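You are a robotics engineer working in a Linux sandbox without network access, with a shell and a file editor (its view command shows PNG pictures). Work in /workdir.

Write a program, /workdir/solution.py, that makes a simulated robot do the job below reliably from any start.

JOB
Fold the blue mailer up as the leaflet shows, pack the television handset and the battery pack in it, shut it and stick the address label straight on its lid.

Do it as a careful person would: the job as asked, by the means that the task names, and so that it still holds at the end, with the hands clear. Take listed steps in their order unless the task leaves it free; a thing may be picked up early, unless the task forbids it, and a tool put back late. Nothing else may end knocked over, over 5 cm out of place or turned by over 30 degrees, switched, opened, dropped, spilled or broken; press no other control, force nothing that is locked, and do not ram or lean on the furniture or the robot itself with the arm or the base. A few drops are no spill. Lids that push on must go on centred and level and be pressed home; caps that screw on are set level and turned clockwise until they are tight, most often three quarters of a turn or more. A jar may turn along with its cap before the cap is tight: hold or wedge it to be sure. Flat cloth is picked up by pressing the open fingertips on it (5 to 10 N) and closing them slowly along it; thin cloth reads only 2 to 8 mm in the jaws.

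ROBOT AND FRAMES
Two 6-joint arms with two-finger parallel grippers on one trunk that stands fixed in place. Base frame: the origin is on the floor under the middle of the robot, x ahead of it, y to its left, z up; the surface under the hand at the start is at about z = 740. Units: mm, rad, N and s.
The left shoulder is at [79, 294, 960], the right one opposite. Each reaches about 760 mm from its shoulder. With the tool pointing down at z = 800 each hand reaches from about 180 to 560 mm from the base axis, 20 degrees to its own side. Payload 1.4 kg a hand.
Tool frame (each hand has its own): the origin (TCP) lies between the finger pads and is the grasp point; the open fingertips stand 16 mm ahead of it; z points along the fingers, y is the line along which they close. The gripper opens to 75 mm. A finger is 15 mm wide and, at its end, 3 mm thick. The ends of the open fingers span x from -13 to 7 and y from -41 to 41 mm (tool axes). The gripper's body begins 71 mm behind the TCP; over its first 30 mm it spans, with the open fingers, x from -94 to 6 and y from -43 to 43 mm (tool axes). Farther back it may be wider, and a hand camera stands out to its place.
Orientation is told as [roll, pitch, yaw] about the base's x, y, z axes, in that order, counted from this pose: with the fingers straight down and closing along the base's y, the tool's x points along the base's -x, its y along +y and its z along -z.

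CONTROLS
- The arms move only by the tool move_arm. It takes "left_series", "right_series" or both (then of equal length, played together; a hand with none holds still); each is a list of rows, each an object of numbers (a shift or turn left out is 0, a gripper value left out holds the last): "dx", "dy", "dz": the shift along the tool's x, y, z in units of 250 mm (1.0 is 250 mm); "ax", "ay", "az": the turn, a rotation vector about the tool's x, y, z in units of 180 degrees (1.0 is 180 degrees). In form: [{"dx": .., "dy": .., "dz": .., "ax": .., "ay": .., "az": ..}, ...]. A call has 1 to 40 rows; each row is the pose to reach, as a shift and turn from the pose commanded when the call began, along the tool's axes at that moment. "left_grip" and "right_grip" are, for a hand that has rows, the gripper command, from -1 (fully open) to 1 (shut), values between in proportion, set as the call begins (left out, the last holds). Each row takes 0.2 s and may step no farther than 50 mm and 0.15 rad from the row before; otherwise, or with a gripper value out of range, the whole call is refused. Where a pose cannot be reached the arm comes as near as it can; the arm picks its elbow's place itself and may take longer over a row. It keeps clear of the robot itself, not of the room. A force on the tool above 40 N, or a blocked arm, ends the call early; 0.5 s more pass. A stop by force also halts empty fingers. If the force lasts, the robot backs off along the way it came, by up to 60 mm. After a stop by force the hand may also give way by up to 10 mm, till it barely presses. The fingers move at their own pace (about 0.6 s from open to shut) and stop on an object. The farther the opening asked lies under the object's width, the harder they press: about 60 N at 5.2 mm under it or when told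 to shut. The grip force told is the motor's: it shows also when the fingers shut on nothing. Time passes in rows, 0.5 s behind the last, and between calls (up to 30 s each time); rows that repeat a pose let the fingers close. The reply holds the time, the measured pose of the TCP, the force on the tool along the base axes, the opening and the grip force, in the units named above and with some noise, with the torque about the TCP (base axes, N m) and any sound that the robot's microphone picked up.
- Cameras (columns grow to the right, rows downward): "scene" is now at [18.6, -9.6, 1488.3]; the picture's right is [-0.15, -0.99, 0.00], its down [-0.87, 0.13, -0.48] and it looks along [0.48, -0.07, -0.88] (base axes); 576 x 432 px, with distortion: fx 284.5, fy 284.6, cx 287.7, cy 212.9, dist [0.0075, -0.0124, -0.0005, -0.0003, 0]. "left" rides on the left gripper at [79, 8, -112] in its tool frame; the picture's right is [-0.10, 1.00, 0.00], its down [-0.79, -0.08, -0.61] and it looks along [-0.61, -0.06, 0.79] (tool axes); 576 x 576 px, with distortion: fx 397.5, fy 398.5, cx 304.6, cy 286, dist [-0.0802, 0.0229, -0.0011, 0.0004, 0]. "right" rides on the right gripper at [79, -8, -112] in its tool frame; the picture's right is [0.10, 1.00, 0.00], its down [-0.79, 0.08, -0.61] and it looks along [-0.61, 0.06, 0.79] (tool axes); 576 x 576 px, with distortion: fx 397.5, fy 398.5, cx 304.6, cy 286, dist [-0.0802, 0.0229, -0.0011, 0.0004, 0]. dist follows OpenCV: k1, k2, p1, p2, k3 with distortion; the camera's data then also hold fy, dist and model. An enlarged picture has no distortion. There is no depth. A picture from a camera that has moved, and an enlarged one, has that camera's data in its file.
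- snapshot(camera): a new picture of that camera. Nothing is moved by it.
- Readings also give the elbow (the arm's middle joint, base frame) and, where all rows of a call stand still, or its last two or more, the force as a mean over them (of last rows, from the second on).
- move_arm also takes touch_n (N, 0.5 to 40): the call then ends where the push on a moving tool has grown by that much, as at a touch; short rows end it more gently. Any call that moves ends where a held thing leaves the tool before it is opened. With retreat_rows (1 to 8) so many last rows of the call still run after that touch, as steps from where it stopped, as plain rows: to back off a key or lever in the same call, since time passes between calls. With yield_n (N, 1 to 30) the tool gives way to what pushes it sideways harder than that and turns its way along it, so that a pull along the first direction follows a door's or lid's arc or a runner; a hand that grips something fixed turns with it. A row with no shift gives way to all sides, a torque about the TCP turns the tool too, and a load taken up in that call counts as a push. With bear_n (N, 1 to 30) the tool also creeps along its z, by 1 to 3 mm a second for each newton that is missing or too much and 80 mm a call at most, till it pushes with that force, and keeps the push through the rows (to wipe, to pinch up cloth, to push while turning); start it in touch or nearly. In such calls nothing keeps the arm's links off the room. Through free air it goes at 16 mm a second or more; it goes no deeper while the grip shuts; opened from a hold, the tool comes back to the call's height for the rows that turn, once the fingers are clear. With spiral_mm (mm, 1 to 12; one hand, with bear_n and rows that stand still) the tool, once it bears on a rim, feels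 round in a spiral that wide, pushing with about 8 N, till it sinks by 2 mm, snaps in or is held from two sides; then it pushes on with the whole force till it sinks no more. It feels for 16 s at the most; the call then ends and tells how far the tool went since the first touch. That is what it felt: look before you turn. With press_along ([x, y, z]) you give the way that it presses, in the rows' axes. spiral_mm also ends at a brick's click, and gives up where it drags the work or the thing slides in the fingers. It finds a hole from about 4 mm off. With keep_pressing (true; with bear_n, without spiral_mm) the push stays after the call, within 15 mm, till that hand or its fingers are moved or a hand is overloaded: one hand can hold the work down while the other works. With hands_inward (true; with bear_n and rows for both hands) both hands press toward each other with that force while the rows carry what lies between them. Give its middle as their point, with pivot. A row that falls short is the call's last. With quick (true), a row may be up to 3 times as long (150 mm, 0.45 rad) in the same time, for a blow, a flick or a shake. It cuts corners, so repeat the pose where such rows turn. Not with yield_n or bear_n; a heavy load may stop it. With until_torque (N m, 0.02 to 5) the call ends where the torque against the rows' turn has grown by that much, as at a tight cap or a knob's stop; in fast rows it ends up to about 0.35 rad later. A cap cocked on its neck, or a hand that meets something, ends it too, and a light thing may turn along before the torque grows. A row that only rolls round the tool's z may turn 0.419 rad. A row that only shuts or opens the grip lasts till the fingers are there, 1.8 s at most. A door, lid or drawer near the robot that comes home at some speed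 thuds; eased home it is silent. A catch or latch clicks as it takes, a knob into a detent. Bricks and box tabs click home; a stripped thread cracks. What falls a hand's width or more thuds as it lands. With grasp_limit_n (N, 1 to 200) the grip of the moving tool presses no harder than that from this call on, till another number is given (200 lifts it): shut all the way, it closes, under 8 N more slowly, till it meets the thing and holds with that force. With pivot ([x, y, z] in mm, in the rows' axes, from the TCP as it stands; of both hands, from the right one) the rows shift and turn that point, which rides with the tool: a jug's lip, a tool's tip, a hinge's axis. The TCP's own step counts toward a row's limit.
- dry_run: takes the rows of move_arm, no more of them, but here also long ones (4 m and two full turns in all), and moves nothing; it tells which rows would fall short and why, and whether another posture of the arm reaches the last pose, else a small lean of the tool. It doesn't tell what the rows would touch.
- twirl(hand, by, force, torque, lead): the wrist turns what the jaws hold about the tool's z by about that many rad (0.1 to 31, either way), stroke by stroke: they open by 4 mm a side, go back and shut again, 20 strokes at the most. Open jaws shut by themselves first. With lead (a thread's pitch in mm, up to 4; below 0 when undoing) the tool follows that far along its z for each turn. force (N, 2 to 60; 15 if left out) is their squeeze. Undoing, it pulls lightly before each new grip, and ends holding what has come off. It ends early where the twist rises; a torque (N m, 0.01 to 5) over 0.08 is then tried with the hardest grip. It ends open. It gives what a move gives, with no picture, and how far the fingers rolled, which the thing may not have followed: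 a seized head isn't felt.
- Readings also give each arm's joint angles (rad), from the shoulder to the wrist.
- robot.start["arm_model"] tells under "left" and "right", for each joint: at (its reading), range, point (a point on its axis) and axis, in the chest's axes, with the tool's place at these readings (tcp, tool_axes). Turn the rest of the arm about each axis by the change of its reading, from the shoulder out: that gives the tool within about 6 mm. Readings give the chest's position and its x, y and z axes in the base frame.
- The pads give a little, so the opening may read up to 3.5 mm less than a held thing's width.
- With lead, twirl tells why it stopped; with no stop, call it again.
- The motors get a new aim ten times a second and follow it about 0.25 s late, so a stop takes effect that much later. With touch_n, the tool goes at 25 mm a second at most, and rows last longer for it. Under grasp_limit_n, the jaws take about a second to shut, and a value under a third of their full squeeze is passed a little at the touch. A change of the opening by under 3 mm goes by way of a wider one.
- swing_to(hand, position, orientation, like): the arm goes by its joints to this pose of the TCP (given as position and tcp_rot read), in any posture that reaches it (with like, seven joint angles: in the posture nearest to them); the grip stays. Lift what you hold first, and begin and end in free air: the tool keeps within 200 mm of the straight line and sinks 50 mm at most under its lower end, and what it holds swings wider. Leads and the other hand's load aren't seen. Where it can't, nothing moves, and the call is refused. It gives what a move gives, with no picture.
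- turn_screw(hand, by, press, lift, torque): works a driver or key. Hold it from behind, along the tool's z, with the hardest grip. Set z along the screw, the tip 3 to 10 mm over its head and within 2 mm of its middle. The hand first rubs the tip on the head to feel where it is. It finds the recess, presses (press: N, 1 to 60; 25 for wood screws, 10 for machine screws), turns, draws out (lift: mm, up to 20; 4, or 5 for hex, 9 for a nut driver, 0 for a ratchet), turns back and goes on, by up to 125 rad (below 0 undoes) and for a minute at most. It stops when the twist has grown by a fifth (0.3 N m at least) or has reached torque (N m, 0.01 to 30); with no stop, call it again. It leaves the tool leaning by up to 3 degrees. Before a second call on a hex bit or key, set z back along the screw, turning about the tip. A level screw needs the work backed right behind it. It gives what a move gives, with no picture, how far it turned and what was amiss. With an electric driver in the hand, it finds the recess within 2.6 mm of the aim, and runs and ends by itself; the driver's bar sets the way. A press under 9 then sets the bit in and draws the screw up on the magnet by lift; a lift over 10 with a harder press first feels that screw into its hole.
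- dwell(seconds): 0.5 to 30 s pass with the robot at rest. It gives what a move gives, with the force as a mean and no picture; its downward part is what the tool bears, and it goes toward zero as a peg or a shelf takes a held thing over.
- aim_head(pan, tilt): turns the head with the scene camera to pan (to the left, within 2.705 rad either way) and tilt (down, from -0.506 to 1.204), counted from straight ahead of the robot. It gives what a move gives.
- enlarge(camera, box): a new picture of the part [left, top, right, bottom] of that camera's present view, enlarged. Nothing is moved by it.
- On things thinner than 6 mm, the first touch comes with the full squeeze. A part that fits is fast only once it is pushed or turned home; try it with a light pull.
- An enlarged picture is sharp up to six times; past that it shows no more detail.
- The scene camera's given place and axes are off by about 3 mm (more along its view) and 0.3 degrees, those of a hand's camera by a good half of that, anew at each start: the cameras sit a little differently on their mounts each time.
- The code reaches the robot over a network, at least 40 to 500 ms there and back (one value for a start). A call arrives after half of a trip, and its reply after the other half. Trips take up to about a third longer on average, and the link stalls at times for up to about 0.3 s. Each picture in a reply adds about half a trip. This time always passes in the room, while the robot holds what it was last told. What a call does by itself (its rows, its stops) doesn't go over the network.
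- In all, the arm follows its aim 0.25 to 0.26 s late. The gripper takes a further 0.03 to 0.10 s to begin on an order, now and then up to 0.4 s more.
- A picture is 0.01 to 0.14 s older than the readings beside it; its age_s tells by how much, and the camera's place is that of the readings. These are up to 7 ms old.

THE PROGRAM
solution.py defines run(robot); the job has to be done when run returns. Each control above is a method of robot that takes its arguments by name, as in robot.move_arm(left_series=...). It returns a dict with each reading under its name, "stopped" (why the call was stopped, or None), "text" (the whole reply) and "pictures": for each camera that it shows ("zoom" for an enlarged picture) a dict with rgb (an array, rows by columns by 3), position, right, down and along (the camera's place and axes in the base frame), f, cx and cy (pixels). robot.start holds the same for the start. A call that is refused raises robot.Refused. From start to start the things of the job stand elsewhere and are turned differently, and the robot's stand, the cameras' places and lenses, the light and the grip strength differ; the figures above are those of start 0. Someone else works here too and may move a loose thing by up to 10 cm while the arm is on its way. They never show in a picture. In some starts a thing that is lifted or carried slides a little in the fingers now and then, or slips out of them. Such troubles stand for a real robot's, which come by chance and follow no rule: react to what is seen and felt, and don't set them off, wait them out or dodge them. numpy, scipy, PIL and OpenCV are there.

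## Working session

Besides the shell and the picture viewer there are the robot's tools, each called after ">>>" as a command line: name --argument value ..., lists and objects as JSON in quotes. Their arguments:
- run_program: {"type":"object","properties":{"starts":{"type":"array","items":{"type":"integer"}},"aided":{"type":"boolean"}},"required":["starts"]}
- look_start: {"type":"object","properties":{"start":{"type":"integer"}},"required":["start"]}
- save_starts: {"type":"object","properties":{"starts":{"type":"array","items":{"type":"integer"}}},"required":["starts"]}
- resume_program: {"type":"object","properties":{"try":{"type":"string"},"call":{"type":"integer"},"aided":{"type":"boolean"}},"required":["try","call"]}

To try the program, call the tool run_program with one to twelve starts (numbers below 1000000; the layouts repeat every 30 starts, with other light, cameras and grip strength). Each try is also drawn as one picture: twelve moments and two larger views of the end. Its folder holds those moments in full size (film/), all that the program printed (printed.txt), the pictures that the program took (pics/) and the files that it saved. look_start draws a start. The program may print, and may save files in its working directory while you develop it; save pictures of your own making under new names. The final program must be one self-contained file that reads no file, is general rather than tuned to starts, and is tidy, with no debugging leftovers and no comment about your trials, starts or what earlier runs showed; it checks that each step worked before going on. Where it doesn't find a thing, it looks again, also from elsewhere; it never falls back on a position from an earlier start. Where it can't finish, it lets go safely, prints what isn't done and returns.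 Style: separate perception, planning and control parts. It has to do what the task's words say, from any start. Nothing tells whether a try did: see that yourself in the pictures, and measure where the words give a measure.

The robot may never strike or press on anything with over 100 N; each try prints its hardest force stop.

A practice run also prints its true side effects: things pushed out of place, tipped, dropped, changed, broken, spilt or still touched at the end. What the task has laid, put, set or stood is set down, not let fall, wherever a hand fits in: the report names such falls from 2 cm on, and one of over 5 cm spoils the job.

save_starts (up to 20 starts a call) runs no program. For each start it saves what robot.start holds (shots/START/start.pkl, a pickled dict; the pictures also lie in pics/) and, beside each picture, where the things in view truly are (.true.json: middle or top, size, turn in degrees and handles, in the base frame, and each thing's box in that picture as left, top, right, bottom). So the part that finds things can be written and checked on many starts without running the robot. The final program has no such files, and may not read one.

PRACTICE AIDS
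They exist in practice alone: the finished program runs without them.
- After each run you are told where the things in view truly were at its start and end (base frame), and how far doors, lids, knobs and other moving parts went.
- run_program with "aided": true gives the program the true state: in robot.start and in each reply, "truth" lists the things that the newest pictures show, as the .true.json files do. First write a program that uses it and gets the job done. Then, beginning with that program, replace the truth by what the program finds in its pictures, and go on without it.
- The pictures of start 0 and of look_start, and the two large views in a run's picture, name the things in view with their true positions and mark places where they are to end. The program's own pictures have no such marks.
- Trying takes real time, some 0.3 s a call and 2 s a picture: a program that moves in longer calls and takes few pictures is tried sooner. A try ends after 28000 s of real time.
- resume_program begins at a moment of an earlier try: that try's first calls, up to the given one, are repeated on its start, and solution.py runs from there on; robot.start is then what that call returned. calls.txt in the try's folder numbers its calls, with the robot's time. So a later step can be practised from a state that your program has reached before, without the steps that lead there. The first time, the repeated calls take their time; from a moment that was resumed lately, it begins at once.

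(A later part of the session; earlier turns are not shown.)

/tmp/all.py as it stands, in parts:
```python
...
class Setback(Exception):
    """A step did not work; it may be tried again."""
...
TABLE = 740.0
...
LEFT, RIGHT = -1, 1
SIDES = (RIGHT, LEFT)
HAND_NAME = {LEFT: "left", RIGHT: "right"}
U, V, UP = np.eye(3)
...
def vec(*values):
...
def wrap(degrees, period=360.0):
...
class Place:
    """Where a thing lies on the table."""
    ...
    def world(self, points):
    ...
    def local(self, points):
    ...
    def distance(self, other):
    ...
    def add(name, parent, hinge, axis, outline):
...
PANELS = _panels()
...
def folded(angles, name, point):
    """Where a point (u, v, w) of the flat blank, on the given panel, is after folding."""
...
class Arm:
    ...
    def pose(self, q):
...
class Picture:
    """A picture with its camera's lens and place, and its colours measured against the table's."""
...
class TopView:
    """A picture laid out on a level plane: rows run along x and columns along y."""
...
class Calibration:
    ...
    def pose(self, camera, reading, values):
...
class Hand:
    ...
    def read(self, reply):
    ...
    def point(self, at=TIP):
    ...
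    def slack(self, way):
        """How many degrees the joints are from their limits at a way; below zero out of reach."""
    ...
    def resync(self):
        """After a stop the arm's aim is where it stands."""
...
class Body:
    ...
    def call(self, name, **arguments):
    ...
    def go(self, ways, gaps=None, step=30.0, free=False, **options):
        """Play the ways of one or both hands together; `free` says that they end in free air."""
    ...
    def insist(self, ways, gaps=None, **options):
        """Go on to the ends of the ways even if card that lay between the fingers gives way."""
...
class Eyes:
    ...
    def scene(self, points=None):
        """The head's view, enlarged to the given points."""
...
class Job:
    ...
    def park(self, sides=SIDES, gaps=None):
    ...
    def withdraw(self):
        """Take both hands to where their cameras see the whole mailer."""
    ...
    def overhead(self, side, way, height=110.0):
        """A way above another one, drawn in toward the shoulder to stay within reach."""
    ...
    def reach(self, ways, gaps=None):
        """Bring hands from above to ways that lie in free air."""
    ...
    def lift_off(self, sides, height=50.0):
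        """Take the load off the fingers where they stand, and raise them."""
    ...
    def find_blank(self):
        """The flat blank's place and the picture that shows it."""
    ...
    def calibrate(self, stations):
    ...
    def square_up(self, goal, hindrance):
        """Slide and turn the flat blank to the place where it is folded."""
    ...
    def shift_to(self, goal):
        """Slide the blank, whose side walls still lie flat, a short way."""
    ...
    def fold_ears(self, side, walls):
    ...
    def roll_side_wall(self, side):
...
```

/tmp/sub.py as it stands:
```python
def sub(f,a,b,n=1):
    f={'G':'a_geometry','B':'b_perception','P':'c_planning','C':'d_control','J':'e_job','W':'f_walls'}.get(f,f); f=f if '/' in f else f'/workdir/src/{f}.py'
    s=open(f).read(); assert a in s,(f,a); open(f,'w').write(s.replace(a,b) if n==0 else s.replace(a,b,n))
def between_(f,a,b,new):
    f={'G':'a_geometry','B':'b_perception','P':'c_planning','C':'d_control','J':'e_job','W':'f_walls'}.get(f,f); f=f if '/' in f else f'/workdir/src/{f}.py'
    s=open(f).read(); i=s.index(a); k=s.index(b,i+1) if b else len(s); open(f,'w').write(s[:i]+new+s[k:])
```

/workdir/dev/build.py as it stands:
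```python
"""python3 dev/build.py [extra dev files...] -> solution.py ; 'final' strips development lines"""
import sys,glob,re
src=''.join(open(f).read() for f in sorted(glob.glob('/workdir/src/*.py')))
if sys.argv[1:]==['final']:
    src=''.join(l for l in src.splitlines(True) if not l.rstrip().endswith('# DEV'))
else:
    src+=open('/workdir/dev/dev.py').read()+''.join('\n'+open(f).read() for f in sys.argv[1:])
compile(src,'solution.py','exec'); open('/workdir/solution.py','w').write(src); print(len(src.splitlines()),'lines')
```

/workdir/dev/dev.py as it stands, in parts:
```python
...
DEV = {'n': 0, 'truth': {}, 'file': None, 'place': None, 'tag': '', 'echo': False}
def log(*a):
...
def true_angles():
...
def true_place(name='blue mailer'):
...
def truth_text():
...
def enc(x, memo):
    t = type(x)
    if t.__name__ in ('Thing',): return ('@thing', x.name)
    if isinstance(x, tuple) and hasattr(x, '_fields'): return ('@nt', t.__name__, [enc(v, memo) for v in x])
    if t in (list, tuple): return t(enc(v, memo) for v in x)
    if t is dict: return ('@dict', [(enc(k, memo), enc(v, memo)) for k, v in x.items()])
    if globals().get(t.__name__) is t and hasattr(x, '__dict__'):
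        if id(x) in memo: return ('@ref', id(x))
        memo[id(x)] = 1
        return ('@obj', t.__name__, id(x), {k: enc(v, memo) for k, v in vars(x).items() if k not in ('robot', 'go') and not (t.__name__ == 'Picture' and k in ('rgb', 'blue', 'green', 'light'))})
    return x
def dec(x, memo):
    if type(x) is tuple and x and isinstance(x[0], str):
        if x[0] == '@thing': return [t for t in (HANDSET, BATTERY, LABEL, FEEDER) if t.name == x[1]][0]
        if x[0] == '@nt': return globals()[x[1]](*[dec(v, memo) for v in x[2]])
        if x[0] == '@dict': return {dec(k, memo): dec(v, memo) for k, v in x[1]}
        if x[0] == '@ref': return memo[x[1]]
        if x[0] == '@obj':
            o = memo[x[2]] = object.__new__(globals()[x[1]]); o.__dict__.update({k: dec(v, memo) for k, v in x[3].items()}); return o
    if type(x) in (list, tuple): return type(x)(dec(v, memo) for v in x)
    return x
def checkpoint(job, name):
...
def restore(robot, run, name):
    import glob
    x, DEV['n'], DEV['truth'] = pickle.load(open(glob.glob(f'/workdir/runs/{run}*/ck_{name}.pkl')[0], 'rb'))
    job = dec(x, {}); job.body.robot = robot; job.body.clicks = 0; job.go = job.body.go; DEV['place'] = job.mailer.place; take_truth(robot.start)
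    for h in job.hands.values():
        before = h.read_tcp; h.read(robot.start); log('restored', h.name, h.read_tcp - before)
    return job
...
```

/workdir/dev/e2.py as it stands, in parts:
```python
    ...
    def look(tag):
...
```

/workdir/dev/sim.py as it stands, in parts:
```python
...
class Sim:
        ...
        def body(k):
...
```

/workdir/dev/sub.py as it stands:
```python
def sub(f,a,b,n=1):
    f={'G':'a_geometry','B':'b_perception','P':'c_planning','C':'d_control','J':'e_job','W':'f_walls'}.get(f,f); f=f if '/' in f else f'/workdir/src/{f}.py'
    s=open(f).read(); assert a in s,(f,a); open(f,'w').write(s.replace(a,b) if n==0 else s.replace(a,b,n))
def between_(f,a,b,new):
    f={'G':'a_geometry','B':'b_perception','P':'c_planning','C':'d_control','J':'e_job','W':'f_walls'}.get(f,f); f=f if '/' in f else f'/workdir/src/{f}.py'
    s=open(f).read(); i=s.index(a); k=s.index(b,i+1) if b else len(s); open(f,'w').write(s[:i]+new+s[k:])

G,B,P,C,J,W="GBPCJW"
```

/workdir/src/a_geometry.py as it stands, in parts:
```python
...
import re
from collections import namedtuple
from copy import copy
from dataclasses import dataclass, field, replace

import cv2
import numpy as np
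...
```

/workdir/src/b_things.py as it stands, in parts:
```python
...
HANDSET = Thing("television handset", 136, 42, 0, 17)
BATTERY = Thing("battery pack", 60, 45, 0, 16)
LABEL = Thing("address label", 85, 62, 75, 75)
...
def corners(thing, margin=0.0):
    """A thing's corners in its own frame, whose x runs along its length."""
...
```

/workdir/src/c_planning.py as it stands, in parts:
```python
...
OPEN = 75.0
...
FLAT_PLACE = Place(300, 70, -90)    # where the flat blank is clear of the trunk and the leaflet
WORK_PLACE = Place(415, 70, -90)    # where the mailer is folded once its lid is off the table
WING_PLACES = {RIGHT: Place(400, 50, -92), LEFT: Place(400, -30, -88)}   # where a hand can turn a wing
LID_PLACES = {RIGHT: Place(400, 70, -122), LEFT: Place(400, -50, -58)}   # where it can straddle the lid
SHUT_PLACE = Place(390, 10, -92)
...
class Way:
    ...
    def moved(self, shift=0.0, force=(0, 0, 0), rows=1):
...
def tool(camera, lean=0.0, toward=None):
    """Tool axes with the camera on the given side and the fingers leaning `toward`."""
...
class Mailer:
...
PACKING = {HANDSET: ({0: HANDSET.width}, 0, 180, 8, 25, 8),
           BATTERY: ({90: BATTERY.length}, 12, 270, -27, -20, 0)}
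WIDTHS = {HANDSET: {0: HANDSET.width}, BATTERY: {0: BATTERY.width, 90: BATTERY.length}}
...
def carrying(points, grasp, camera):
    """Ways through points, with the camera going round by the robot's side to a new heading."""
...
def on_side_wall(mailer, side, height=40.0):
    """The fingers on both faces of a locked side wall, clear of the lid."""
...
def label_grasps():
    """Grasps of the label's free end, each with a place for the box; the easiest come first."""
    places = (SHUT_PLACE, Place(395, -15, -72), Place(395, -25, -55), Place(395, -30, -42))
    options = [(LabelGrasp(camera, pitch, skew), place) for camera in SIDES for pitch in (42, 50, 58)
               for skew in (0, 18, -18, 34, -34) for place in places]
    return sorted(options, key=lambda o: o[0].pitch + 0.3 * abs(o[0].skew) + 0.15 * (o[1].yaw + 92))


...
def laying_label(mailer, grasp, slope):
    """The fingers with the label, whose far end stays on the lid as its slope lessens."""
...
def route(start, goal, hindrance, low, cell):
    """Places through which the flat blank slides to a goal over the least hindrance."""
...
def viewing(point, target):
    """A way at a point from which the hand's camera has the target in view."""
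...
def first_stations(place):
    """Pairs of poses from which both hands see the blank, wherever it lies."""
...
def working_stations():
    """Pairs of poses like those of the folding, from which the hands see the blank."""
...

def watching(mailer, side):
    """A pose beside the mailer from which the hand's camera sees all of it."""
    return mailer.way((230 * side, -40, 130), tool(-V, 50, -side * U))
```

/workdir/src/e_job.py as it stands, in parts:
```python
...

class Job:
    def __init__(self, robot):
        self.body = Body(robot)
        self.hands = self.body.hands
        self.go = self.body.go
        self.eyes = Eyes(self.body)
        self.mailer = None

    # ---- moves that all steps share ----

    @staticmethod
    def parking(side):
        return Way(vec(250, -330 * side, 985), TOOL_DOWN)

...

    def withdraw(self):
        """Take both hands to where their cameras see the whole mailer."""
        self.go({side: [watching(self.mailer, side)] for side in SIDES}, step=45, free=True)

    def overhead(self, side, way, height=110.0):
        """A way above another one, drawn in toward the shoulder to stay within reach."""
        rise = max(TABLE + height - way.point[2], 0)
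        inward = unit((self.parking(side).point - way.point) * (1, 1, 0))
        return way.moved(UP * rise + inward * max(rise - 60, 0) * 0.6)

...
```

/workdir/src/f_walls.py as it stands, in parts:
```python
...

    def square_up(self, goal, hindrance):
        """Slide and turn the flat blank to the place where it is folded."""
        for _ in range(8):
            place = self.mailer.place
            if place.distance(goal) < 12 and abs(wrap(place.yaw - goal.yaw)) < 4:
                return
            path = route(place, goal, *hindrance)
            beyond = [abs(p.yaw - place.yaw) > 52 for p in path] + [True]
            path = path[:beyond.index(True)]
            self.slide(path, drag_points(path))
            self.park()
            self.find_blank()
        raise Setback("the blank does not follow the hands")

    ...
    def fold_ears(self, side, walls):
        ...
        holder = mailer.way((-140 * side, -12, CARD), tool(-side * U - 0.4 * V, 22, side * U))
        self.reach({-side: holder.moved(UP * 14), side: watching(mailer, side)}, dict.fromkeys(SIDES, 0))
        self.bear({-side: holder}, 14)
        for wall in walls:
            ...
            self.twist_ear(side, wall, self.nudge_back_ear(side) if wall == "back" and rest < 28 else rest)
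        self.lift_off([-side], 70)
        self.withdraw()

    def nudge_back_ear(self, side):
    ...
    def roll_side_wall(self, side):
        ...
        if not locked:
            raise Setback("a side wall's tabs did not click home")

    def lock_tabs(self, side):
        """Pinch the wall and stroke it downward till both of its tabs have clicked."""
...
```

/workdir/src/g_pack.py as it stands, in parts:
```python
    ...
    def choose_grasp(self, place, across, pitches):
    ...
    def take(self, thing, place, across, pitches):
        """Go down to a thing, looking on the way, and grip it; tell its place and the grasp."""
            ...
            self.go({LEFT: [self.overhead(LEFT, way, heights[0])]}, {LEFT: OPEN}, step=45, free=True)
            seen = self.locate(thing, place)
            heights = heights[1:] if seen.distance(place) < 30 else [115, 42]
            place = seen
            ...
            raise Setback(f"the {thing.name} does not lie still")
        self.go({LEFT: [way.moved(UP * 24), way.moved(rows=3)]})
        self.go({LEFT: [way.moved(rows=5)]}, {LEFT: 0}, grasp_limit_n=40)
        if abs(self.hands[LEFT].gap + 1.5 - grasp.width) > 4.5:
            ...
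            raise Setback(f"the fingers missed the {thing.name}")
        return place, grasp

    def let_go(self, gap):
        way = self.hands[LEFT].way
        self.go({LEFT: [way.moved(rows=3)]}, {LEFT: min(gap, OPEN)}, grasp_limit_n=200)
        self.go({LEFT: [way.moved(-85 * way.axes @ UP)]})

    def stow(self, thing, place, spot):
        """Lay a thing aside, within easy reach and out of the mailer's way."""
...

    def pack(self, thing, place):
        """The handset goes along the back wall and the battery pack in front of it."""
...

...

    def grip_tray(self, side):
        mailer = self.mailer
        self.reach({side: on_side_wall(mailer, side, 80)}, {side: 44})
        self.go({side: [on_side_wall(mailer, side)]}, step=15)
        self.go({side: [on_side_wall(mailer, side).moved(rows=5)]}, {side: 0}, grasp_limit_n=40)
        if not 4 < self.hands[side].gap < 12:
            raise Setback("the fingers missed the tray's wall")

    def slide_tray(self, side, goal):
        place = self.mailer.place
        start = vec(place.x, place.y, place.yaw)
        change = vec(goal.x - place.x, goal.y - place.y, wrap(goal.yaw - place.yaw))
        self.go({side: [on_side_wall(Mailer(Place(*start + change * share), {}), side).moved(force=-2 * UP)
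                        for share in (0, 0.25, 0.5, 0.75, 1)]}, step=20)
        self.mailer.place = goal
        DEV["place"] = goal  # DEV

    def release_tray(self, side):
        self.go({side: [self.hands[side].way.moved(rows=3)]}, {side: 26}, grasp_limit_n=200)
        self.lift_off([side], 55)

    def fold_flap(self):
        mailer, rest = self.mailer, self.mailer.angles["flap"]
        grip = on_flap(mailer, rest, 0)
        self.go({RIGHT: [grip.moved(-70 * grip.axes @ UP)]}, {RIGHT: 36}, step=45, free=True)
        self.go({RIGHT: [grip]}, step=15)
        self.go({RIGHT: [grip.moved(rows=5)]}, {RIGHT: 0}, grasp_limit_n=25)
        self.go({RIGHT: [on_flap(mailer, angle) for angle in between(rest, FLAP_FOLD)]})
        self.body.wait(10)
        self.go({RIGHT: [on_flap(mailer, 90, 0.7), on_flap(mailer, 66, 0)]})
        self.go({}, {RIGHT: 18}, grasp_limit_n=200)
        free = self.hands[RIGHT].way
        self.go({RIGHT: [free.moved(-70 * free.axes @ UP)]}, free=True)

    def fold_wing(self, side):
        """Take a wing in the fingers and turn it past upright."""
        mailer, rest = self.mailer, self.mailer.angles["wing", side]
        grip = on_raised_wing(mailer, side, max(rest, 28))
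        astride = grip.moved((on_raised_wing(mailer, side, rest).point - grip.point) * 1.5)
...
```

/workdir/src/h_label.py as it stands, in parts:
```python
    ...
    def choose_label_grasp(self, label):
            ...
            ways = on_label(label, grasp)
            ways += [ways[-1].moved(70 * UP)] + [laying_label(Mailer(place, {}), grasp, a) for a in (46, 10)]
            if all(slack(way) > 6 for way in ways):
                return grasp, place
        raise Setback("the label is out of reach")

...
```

View /workdir/pics/s.png

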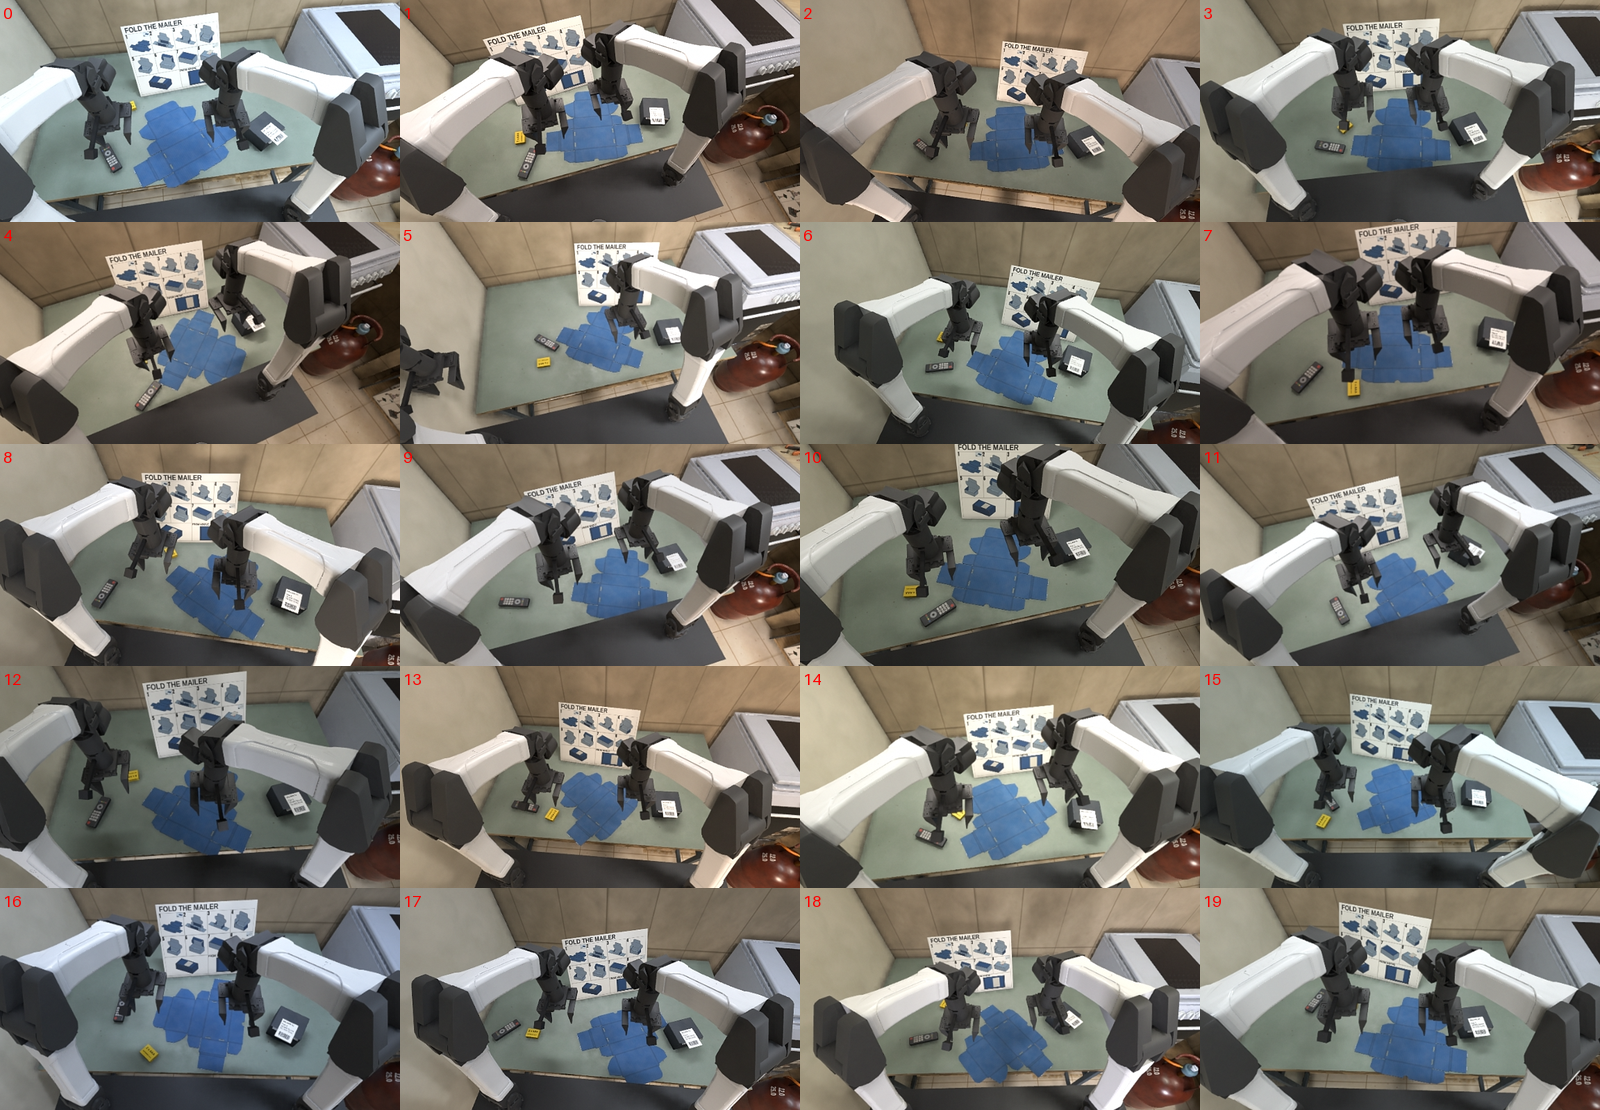

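```bash
cd /workdir; tail -n 22 runs/039*/solution.py; cut -c1-200 runs/039*/log.txt | head -40; echo; tail -n 16 runs/024*/solution.py; cut -c1-170 runs/024*/log.txt | head -50; sed -n '/^@guarded/,$p' runs/069*/solution.py; sed -n '/^@guarded/,$p' runs/073*/solution.py
```

```text
@guarded
def run(robot):
    DEV['quiet']=('scene','hand','park','checkpoint','lift_off','bear','watch','calibrate','reach')
    j=Job(robot); j.park(gaps={1:0,-1:0}); j.find_blank(); log('found',j.mailer.place,true_place())
    j.calibrate(first_stations(j.mailer.place))
    j.square_up(FLAT_PLACE,(np.zeros((76,136)),vec(100,-680),10.0))
    j.calibrate(working_stations(j.mailer)); p,t=j.mailer.place,true_place(); j.bias=(p.x-t.x,p.y-t.y,p.yaw-t.yaw); log('bias',j.bias,p); checkpoint(j,'flat')
    j.open_wing(); shot(j,'wing')
    j.raise_lid()
    if watch(j,'lid0',False)['back']<35: return
    j.shift_to(WORK_PLACE)
    watch(j,'lid')
    j.fold_back_wall()
    if watch(j,'back')['back']<70: return
    j.fold_front_wall()
    if watch(j,'front')['front']<70: return
    for s in (LEFT,RIGHT): j.fold_ears(s,('front','back'))
    A=watch(j,'ears')
    if min(A[w+' ear',s] for w in('front','back') for s in SIDES)<70: return
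    DEV['hook']=lambda tag: shot(j,tag,(RIGHT,LEFT))
    j.roll_side_wall(LEFT); watch(j,'sideL')
found Place(x=np.float64(341.8306860516745), y=np.float64(-34.80386389896137), yaw=np.float64(-100.29991290338812)) Place(x=344.0, y=-33.0, yaw=-100.0)
calibration {0: 1, 1: 3, -1: 3} [ 0.4 -0.1  0.5 -0.2  0.4  2.1  0.1  0.8 -0.1  0.6  0.4  0.7] [-0.3  0.1  0.3 -0.2 -0.2 -0.7  0.8  0.   0.5  0.   0.1 -0.1 -0.   0.5  0.8  0.1  0.1  0.1] rms [0.2 0.3 0
[17] slide<square_up t=31 |r[ 27 -22   3] F[ 7 -1  9] g0 |l[-236 -104    1] F[4 2 8] g0 box(316,62,-92,t0)
[18] slide<square_up t=32 |l[-235 -103    1] F[ 2 -1 11] g0
[19] slide<square_up t=34 |l[-234 -102    0] F[ 0 -2 12] g0
[26] slide<square_up t=51 |r[124 -12   3] F[ 5  3 12] g0 |l[-149  -38    1] F[ 2  4 10] g0 box(302,72,-90,t0)
[27] slide<square_up t=52 |l[-149  -37    1] F[ 1  0 14] g0
[28] slide<square_up t=54
[42] calibrate<run t=78 |r[104 -77 118] F[-1  1 -2] g0 |l[-103  -72  114] F[0 5 0] g0
      > left hand out of reach, approached as far as the arm can: row 4 (row 4: the arm would meet the robot's body; short by 7.0 mm and 0.14 rad)
Traceback (most recent call last):
  File "solution.py", line 1362, in run
    try: f(robot)
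         ~^^^^^^^
  File "solution.py", line 1446, in run
    j.calibrate(working_stations(j.mailer)); p,t=j.mailer.place,true_place(); j.bias=(p.x-t.x,p.y-t.y,p.yaw-t.yaw); log('bias',j.bias,p); checkpoint(j,'flat')
    ~~~~~~~~~~~^^^^^^^^^^^^^^^^^^^^^^^^^^^^
  File "solution.py", line 1153, in calibrate
    self.go({side: [way] for side, way in ways.items()}, step=45, free=True)
    ~~~~~~~^^^^^^^^^^^^^^^^^^^^^^^^^^^^^^^^^^^^^^^^^^^^^^^^^^^^^^^^^^^^^^^^^
  File "solution.py", line 983, in go
    raise Setback("a hand could not follow its way")
<run_path>.Setback: a hand could not follow its way

real time 123

    for h in job.hands.values():
        before = h.read_tcp; h.read(robot.start); log('restored', h.name, h.read_tcp - before)
    return job

@guarded
def run(robot):
    j=Job(robot); j.park(); h=j.hands[RIGHT]; rng=np.random.default_rng(0); data=[]
    for k in range(110):
        c=rng.uniform(-200,-60); d=rng.uniform(-20,110); lean=rng.uniform(0,60); y=rng.uniform(-260,40); w=rng.choice([0,0,30,60,120])
        A=tool(heading(c),lean,heading(d)); xs=np.arange(380,140,-8.)
        ways=[h.way.toward(Way(vec(380,y,TABLE+w+60),A),s) for s in(.3,.6,1)]+[Way(vec(x,y,TABLE+w),A) for x in xs]
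        rows=[Row(v.tcp,v.axes,None,None,None) for v in ways]
        r=robot.dry_run(right_series=h.series(rows)); data.append((A,y,w,xs,r['text']))
        if k<3: log(r['text'][:900],list(r))
    pickle.dump(data,open('dry.pkl','wb'))
    r=robot.swing_to(hand='right',position=[300,-300,950],orientation=[0,0,0]); log(r['text'])
[1] park<run t=2 |r[ 249 -330  244] F[0 1 1] g75 |l[248 330 245] F[ 3 -1  1] g75
right hand would fall short: row 24, 25, 26, 27, 28, 29, 30, 31, 32, 33 (row 24: the arm would meet the robot's body; short by 8.0 mm and 0.0 rad; no clear posture reache
right hand would fall short: row 25, 26, 27, 28, 29, 30, 31, 32, 33 (row 25: the arm would meet the robot's body; short by 4.0 mm and 0.0 rad; no clear posture reaches th
right hand would fall short: row 20, 21, 22, 23, 24, 25, 26, 27, 28, 29, 30, 31, 32, 33 (row 20: the arm would meet the robot's body; short by 4.0 mm and 0.0 rad; no clea
t: 23.9
left_position: [248.2, 330.3, 1000.2]
left_tcp_rot: [0.0, 0.005, 0.002]
left_wrist_force: [1.3, -0.2, 0.5]
left_torque: [0.02, -0.02, 0.0]
left_finger_gap: 74.7
left_grasp_force: 0.1
left_joint angles: [-0.129, -0.136, 0.0, 1.873, 1.41, 1.571, -0.127]
left_elbow: [43.1, 298.9, 1220.2]
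right_position: [300.7, -302.8, 954.8]
right_tcp_rot: [-0.005, -0.012, 0.003]
right_wrist_force: [0.0, -0.9, 2.1]
right_torque: [0.0, 0.06, 0.04]
right_finger_gap: 75.2
right_grasp_force: 0.0
right_joint angles: [-0.007, 0.042, 0.0, 1.881, 1.206, 1.576, -0.01]
right_elbow: [92.5, -302.0, 1224.2]
chest position: [-0.1, 0.1, 960.0]
chest axes: [[1.0, 0.0, 0.0], [0.0, 1.0, 0.0], [0.0, 0.0, 1.0]]
head pan, tilt: [-0.002, 1.079]
real time 76
@guarded
def run(robot):
    DEV['quiet']=('scene','hand','park','checkpoint','bear','watch','calibrate','reach','twist','lift_off'); DEV['plan']=1
    j=restore(robot,'068','ears'); m=j.mailer
    j.roll_side_wall(LEFT)
    watch(j,'walls'); j.park(); shot(j); j.eyes.scene()
@guarded
def run(robot):
    DEV['quiet']=('scene','hand','park','checkpoint','bear','watch','calibrate','reach','twist','lift_off'); DEV['plan']=1
    j=restore(robot,'068','ears'); m=j.mailer; side=LEFT; DEV['roll chunk']=4
    j.roll_side_wall(LEFT)
    watch(j,'walls'); j.park(); shot(j); j.eyes.scene()
```

```bash
cd /workdir; python3 - <<'E'
exec(open('/workdir/dev/sub.py').read())
T='/workdir/src/b_things.py'; K='/workdir/src/g_pack.py'; L='/workdir/src/h_label.py'
open(T,'a').write('''

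def hindrances(picture):
    """A grid, with its origin and cell, of what the sliding blank should keep clear of."""
    view = TopView(picture, 0, 2.5)
    foreign = ~(view.table | view.card) & (view.points[..., 0] > 275)
    foreign |= view.points[..., 0] < 165
    rows, columns = foreign.shape
    return foreign.reshape(rows // 4, 4, columns // 4, 4).mean((1, 3)) > 0.7, view.low, 10.0
''')
sub(P,'''    places = (SHUT_PLACE, Place(395, -15, -72), Place(395, -25, -55), Place(395, -30, -42))''','''    places = (SHUT_PLACE, Place(395, -15, -75), Place(395, -25, -58), Place(395, -30, -42))''')
sub(L,'''            ways += [ways[-1].moved(70 * UP)] + [laying_label(Mailer(place, {}), grasp, a) for a in (46, 10)]
''','''            ways += [ways[-1].moved(70 * UP)]
            ways += [laying_label(Mailer(replace(place, yaw=place.yaw + off), {}), grasp, slope)
                     for off in (-7, 7) for slope in (46, 10)]
''')
between_(P,'def watching(mailer, side):',None,'''def watching(place, side):
    """A pose beside the mailer from which the hand's camera sees all of it."""
    frame = Place(np.clip(place.x, 345, 430), np.clip(place.y, -60, 90), -90)
    return Mailer(frame, {}).way((230 * side, -40, 130), tool(-V, 50, -side * U))


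def in_the_way(thing, place):
    """Whether a thing lies where the blank and the hands will need the table."""
    return any(x < 610 and y < 335 for x, y, _ in place.world(corners(thing)))


def free_spot(thing, others):
    """Where a thing is laid aside: within easy reach, and clear of the other things."""
    def room(spot):
        gaps = [np.abs(place.world(corners(other) * share)[:, :2] - spot) - corners(thing)[0, :2]
                for other, place in others.items() for share in (0, 0.5, 1)]
        return min([45] + [gap.max(1).min() for gap in gaps])

    spots = [vec(x, y) for y in (378, 440) for x in (335, 385, 435, 475)]
    return max(spots if thing is HANDSET else spots[3::-1] + spots[4:], key=room)
''')
sub(W,'side: watching(mailer, side)}','side: watching(mailer.place, side)}')
sub(W,'''        self.lift_off([-side], 70)
        self.withdraw()
''','''        self.lift_off([-side], 70)
''')
sub(J,'''        self.mailer = None
''','''        self.mailer = None
        self.holder = None          # the hand that grips the tray's wall
        self.carried = None         # the thing in the left hand, and its grasp
        self.things = {}            # where the loose things were last seen
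        self.packed = set()
        self.locked = set()         # the side walls whose tabs have clicked
''')
between_(J,'    def withdraw(self):','    def overhead(','''    def withdraw(self):
        """Take the free hands to where their cameras see the whole mailer; tell which they are."""
        sides = [side for side in SIDES if side != self.holder]
        self.go({side: [watching(self.mailer.place, side)] for side in sides}, step=45, free=True)
        return sides

''')
open(J,'a').write('''
    # ---- finding the loose things ----

    def locate(self, thing):
        """Look for a thing with the head, then with the hand on its side out of the way and as the eye."""
        side = RIGHT if thing is LABEL else LEFT
        region = np.array([(x, -y * side, TABLE) for x in (200, 680) for y in (60, 600)])
        self.park([side])
        place = find_thing(self.eyes.scene(region), thing)
        for x, y in ((330, 150), (300, 400), (430, 260), (230, 280)):
            if place is None:
                station = viewing(vec(x, -y * side, TABLE + 190), vec(x + 130, -(y + 40) * side, TABLE))
                self.go({side: [station]}, {side: OPEN}, step=45, free=True)
                place = find_thing(self.eyes.scene(region), thing) or find_thing(self.eyes.hand(side), thing)
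        if place is None:
            raise Setback(f"the {thing.name} is not in view")
        self.things[thing] = place
        return place

    def locate_closely(self, thing, near):
        """Look at a thing with the hand that hovers over it; None if that does not show it."""
        return find_thing(self.eyes.hand(RIGHT if thing is LABEL else LEFT), thing, near)
''')
sub(K,'''            seen = self.locate(thing, place)
''','''            seen = self.locate_closely(thing, place)
            if seen is None:
                raise Setback(f"the {thing.name} is no longer where it was")
''')
sub(K,'''        self.go({LEFT: [way.moved(UP * 24), way.moved(rows=3)]})
''','''        self.go({LEFT: [way.moved(UP * 24), way.moved(rows=3)]}, {LEFT: min(grasp.width + 24, OPEN)})
''')
sub(K,'''        return place, grasp

    def let_go(self, gap):
        way = self.hands[LEFT].way
''','''        self.carried = thing, grasp
        return place, grasp

    def let_go(self, gap):
        way, self.carried = self.hands[LEFT].way, None
''')
between_(K,'    def stow(self','    def pack(','''    def stow(self, thing, place):
        """Lay a thing aside, within easy reach and out of the mailer's way."""
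        place, grasp = self.take(thing, place, WIDTHS[thing], (0, 14, 28, 42))
        self.lay_aside(place.world(UP * 42))

    def lay_aside(self, start):
        thing, grasp = self.carried
        spot = free_spot(thing, {other: place for other, place in self.things.items()
                                 if other not in self.packed | {thing, LABEL}})
        ways = carrying([start, vec(*spot, TABLE + 42)], grasp, 180)
        down = ways[-1].moved(-UP * 42)
        self.go({LEFT: ways + [down.moved(UP * 6), down.moved(force=-3 * UP, rows=3)]}, step=35)
        self.let_go(grasp.width + 14)
        self.things[thing] = Place(*spot, 180 + 90 * (grasp.width == thing.length))

''')
between_(K,'    def grip_tray(self','    def fold_flap(','''    def grip_tray(self, side):
        mailer = self.mailer
        self.reach({side: on_side_wall(mailer, side, 80)}, {side: 44})
        self.go({side: [on_side_wall(mailer, side)]}, step=15)
        self.go({side: [on_side_wall(mailer, side).moved(rows=5)]}, {side: 0}, grasp_limit_n=40)
        if not 4 < self.hands[side].gap < 12:
            raise Setback("the fingers missed the tray's wall")
        self.holder = side

    def slide_tray(self, goal):
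        place, side = self.mailer.place, self.holder
        start = vec(place.x, place.y, place.yaw)
        change = vec(goal.x - place.x, goal.y - place.y, wrap(goal.yaw - place.yaw))
        self.go({side: [on_side_wall(Mailer(Place(*start + change * share), {}), side).moved(force=-2 * UP)
                        for share in (0, 0.25, 0.5, 0.75, 1)]}, step=20)
        self.mailer.place = goal
        DEV["place"] = goal  # DEV

    def release_tray(self):
        side, self.holder = self.holder, None
        self.go({side: [self.hands[side].way.moved(rows=3)]}, {side: 26}, grasp_limit_n=200)
        self.lift_off([side], 55)

    def bring_tray(self, goal, holder=None):
        """Slide the tray to a place, by a given hand that goes on holding it or else by either."""
        def ease(side):
            return (side in self.locked, min(self.hands[side].slack(on_side_wall(Mailer(place, {}), side, 80))
                                             for place in (self.mailer.place, goal)))

        if holder is not None and self.holder != holder and (self.holder or ease(holder)[1] < 6):
            return self.bring_tray(SHUT_PLACE)
        if self.holder is None:
            self.grip_tray(holder or max(SIDES, key=ease))
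        self.slide_tray(goal)
        if holder is None:
            self.release_tray()

''')
open('/workdir/src/i_run.py','w').write('''
    # ---- choosing the next step from what is seen ----

    def lies_at(self, goal, within=14.0, turned=5.0):
        place = self.mailer.place
        return place.distance(goal) < within and abs(wrap(place.yaw - goal.yaw)) < turned

    def next_fold(self):
        """The next step toward the open tray; None once that stands."""
        angles = self.mailer.angles
        if angles["back"] < 35:
            if not self.lies_at(FLAT_PLACE):
                return Step("slide the blank", lambda: self.shift_to(FLAT_PLACE))
            if angles["wing", RIGHT] < 19:
                return Step("raise a wing", self.open_wing, {("wing", RIGHT): 30})
            return Step("raise the lid", self.raise_lid, {"back": 47, "lid": 0, ("wing", RIGHT): 28})
        if not self.locked and max(angles["outer", side] for side in SIDES) < 15 and not self.lies_at(WORK_PLACE):
            return Step("slide the blank", lambda: self.shift_to(WORK_PLACE))
        if len(self.locked) == 1 and not self.lies_at(WORK_PLACE, 22, 7):
            return Step("slide the tray", lambda: self.bring_tray(WORK_PLACE))
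        if not self.locked and angles["back"] < 77:
            return Step("fold the back wall", self.fold_back_wall,
                        {"back": 84, "lid": -34, ("wing", RIGHT): 23, ("back ear", LEFT): -19, ("back ear", RIGHT): -19})
        if not self.locked and angles["front"] < 77:
            return Step("fold the front wall", self.fold_front_wall,
                        {"front": 83, ("front ear", LEFT): -19, ("front ear", RIGHT): -19})
        for side in (LEFT, RIGHT):
            walls = [wall for wall in ("front", "back") if angles[wall + " ear", side] < 72]
            if walls and side not in self.locked and angles["outer", side] < 30:
                return Step(f"fold the {HAND_NAME[side]} ears", lambda: self.fold_ears(side, walls),
                            {(wall + " ear", side): 89 for wall in walls})
        for side in SIDES:
            if side not in self.locked:
                return Step(f"roll the {HAND_NAME[side]} wall", lambda: self.roll_side_wall(side),
                            {("outer", side): 90, ("top", side): 82, ("inner", side): 98})
        return None

    def next_packing(self):
        for thing in (HANDSET, BATTERY):
            if thing not in self.packed:
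                if self.holder or not self.lies_at(WORK_PLACE, 22, 7):
                    return Step("slide the tray", lambda: self.bring_tray(WORK_PLACE))
                return Step(f"pack the {thing.name}", lambda: self.fetch(thing))
        return None

    def fetch(self, thing):
        place = self.locate(thing)
        if self.choose_grasp(place, PACKING[thing][0], (PACKING[thing][1],)) is None:
            self.stow(thing, place)
            place = self.locate(thing)
        self.pack(thing, place)
        self.packed.add(thing)

    def next_shutting(self):
        """The next step toward the shut lid; None once it is shut."""
        angles = self.mailer.angles
        slope = angles["back"] + angles["lid"]
        if slope > 174:
            return None
        if slope < 100:
            jobs = [(angles["flap"] < 52, RIGHT, LID_PLACES,
                     Step("fold the tuck flap", self.fold_flap, {"flap": 63}))]
            for side in SIDES:
                wing, name = ("wing", side), HAND_NAME[side]
                jobs += [(angles[wing] < 45, side, WING_PLACES,
                          Step(f"turn the {name} wing", partial(self.fold_wing, side), {wing: 58})),
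                         (angles[wing] < 84, side, LID_PLACES,
                          Step(f"crease the {name} wing", partial(self.flatten_wing, side), {wing: 92}))]
            for wanted, side, places, step in jobs:
                if wanted and (self.holder != -side or not self.lies_at(places[side], 20, 7)):
                    return Step("slide the tray to " + step.name, lambda: self.bring_tray(places[side], -side))
                if wanted:
                    return step
        if self.holder or not self.lies_at(SHUT_PLACE, 20, 6):
            return Step("slide the tray", lambda: self.bring_tray(SHUT_PLACE))
        if slope < 122:
            return Step("crease the lid", self.crease_lid, {"back": 90, "lid": 48})
        return Step("tuck the lid in", self.tuck_flap, {"back": 91, "lid": 90, "flap": 88})

    def work_through(self, choose):
        """Do the steps that are chosen, looking after each, until none is left."""
        attempts = Counter()
        while step := choose():
            attempts[step.name] += 1
            if attempts[step.name] > MOST_ATTEMPTS:
                raise Setback(f"could not {step.name}")
            log(f"--- {step.name} (call {DEV['n']})")  # DEV
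            try:
                step.act()
            except Setback as setback:
                print(f"Trying to {step.name}: {setback}.")
                log("!!! setback", setback)  # DEV
                self.recover()
            self.look(step.expected)
            DEV.get("after", lambda *_: 0)(self, step)  # DEV

    def recover(self):
        """Put down what is carried, let go of the card and draw both hands back."""
        self.holder = None
        if self.carried and self.hands[LEFT].gap > 30:
            with suppress(Setback):
                self.lay_aside(self.hands[LEFT].point() + 10 * UP)
        self.carried = None
        for side, hand in self.hands.items():
            with suppress(Setback):
                hand.resync()
                self.body.insist({side: [hand.way.moved(rows=3)]}, {side: min(hand.gap + 14, OPEN)},
                                 grasp_limit_n=200)
                if hand.point()[2] < TABLE + 120:
                    back = hand.way.moved(-45 * hand.way.axes @ UP)
                    self.body.insist({side: [back, self.overhead(side, back, 130)]}, step=20)

    def prepare(self):
        """Calibrate the hands, clear the table and bring the blank to where it is folded."""
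        self.body.call("aim_head", pan=0.0, tilt=1.07)
        self.park(gaps=dict.fromkeys(SIDES, 0))
        self.find_blank()
        self.calibrate(first_stations(self.mailer.place))
        for thing in (HANDSET, BATTERY):
            self.locate(thing)
        for thing in (HANDSET, BATTERY):
            if in_the_way(thing, self.things[thing]):
                self.stow(thing, self.things[thing])
        self.park()
        self.find_blank()
        self.square_up(FLAT_PLACE)
        self.calibrate(working_stations())
''')
sub(W,'def square_up(self, goal, hindrance):','def square_up(self, goal):')
sub(W,'route(place, goal, *hindrance)','route(place, goal, *hindrances(self.eyes.scene()))')
sub(W,'''            raise Setback("a side wall's tabs did not click home")
''','''            raise Setback("a side wall's tabs did not click home")
        self.locked.add(side)
''')
sub(J,'class Job:','''MOST_ATTEMPTS = 5
Step = namedtuple("Step", "name act expected", defaults=[{}])


class Job:''')
sub(G,'''from collections import namedtuple
''','''from collections import Counter, namedtuple
from contextlib import suppress
''')
sub(G,'''field, replace
''','''field, replace
from functools import partial
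''')
E
cat > dev/aided.py <<'E'
from copy import deepcopy
def biased(j,name='blue mailer'):
    t=true_place(name); b=getattr(j,'bias',(0,0,0)); return Place(t.x+b[0],t.y+b[1],t.yaw+b[2])
def save_look(j,pictures,kind,**more):
    DEV['looks']=DEV.get('looks',0)+1
    P=[dict(png=cv2.imencode('.png',p.raw['rgb'])[1],data={k:v for k,v in p.raw.items() if k!='rgb'},position=p.position,axes=p.axes) for p in pictures]
    pickle.dump(dict(pictures=P,truth=deepcopy(DEV['truth']),n=DEV['n'],bias=getattr(j,'bias',None),hands={s:(h.pose(),h.gap) for s,h in j.hands.items()},**more),open(f"{kind}_{DEV['n']:04d}.pkl",'wb'))
_init=Picture.__init__
def _pinit(self,data): _init(self,data); self.raw=data
Picture.__init__=_pinit
def aided_look(self, expected={}):
    if type(self.body.robot).__name__ == 'Sim':
        self.body.call('snapshot', camera='scene'); self.mailer = Mailer(true_place(), true_angles()); DEV['place'] = self.mailer.place; return
    sides=self.withdraw(); m=self.mailer; n0=DEV['n']
    pts=np.vstack([folded(A,k,q) for A in(m.angles,{**m.angles,**expected}) for k in PANELS for q in PANELS[k].outline])
    pts=np.vstack([pts+d for d in((30,30,0),(-30,-30,0))])
    pictures=[self.eyes.scene(m.place.world(pts))]+[self.eyes.hand(s) for s in sides]
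    save_look(self,pictures,'look',prior=(vars(m.place),dict(m.angles)),expected=expected,holder=self.holder,n0=n0)
    self.mailer=Mailer(biased(self),true_angles()); DEV['place']=self.mailer.place; DEV['age']=DEV['n']-n0; log('##',truth_text()); DEV['age']=0
Job.look = aided_look
_find=find_thing
def find_thing(picture,thing,near=None):
    got=_find(picture,thing,near); j=DEV['job']; t=biased(j,thing.name) if thing.name in DEV['truth'] else None
    if t and thing is LABEL: t.yaw-=90
    save_look(j,[picture],'thing',thing=thing.name,near=near and vars(near))
    log('   found',thing.name,'near' if near else '',got and t and vec(got.x-t.x,got.y-t.y,wrap(got.yaw-t.yaw,180)))
    if got is None and near and t: return replace(t,yaw=180+wrap(t.yaw,180))
    return got
def set_bias(j):
    t=true_place(); p=j.mailer.place; j.bias=(p.x-t.x,p.y-t.y,wrap(p.yaw-t.yaw)); log('bias',vec(*j.bias))
def things(j):
    for n in('television handset','battery pack','address label'):
        t=DEV['truth'].get(n)
        if t: log('   ',n,j.mailer.place.local(vec(*t['centre'])).round(),round(wrap(t['yaw']-j.mailer.place.yaw)),t.get('tilt'),'age',DEV['n']-t['n'])
E
python3 - <<'E'
exec(open('/workdir/dev/sub.py').read())
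sub('/workdir/dev/dev.py',"k in ('rgb', 'blue', 'green', 'light')","k in ('rgb', 'blue', 'green', 'light', 'raw')")
sub('/workdir/dev/dev.py',"    if t in (list, tuple): return t(enc","    if t is set: return ('@set', [enc(v, memo) for v in x])\n    if t in (list, tuple): return t(enc")
sub('/workdir/dev/dev.py',"        if x[0] == '@ref'","        if x[0] == '@set': return {dec(v, memo) for v in x[1]}\n        if x[0] == '@ref'")
sub('/workdir/dev/dev.py',"job.body.clicks = 0;","job.body.clicks = 0; DEV['job'] = job;")
E
cat > dev/r13.py <<'E'
@guarded
def run(robot):
    DEV['quiet']=('scene','hand','park','checkpoint','bear','withdraw','calibrate','reach','lift_off','locate','take')
    j=DEV['job']=Job(robot); log(time.ctime()); j.prepare(); set_bias(j); things(j); log(truth_text()); checkpoint(j,'flat'); log(time.ctime())
E
python3 dev/build.py dev/aided.py dev/r13.py
```

```text
2185 lines
```

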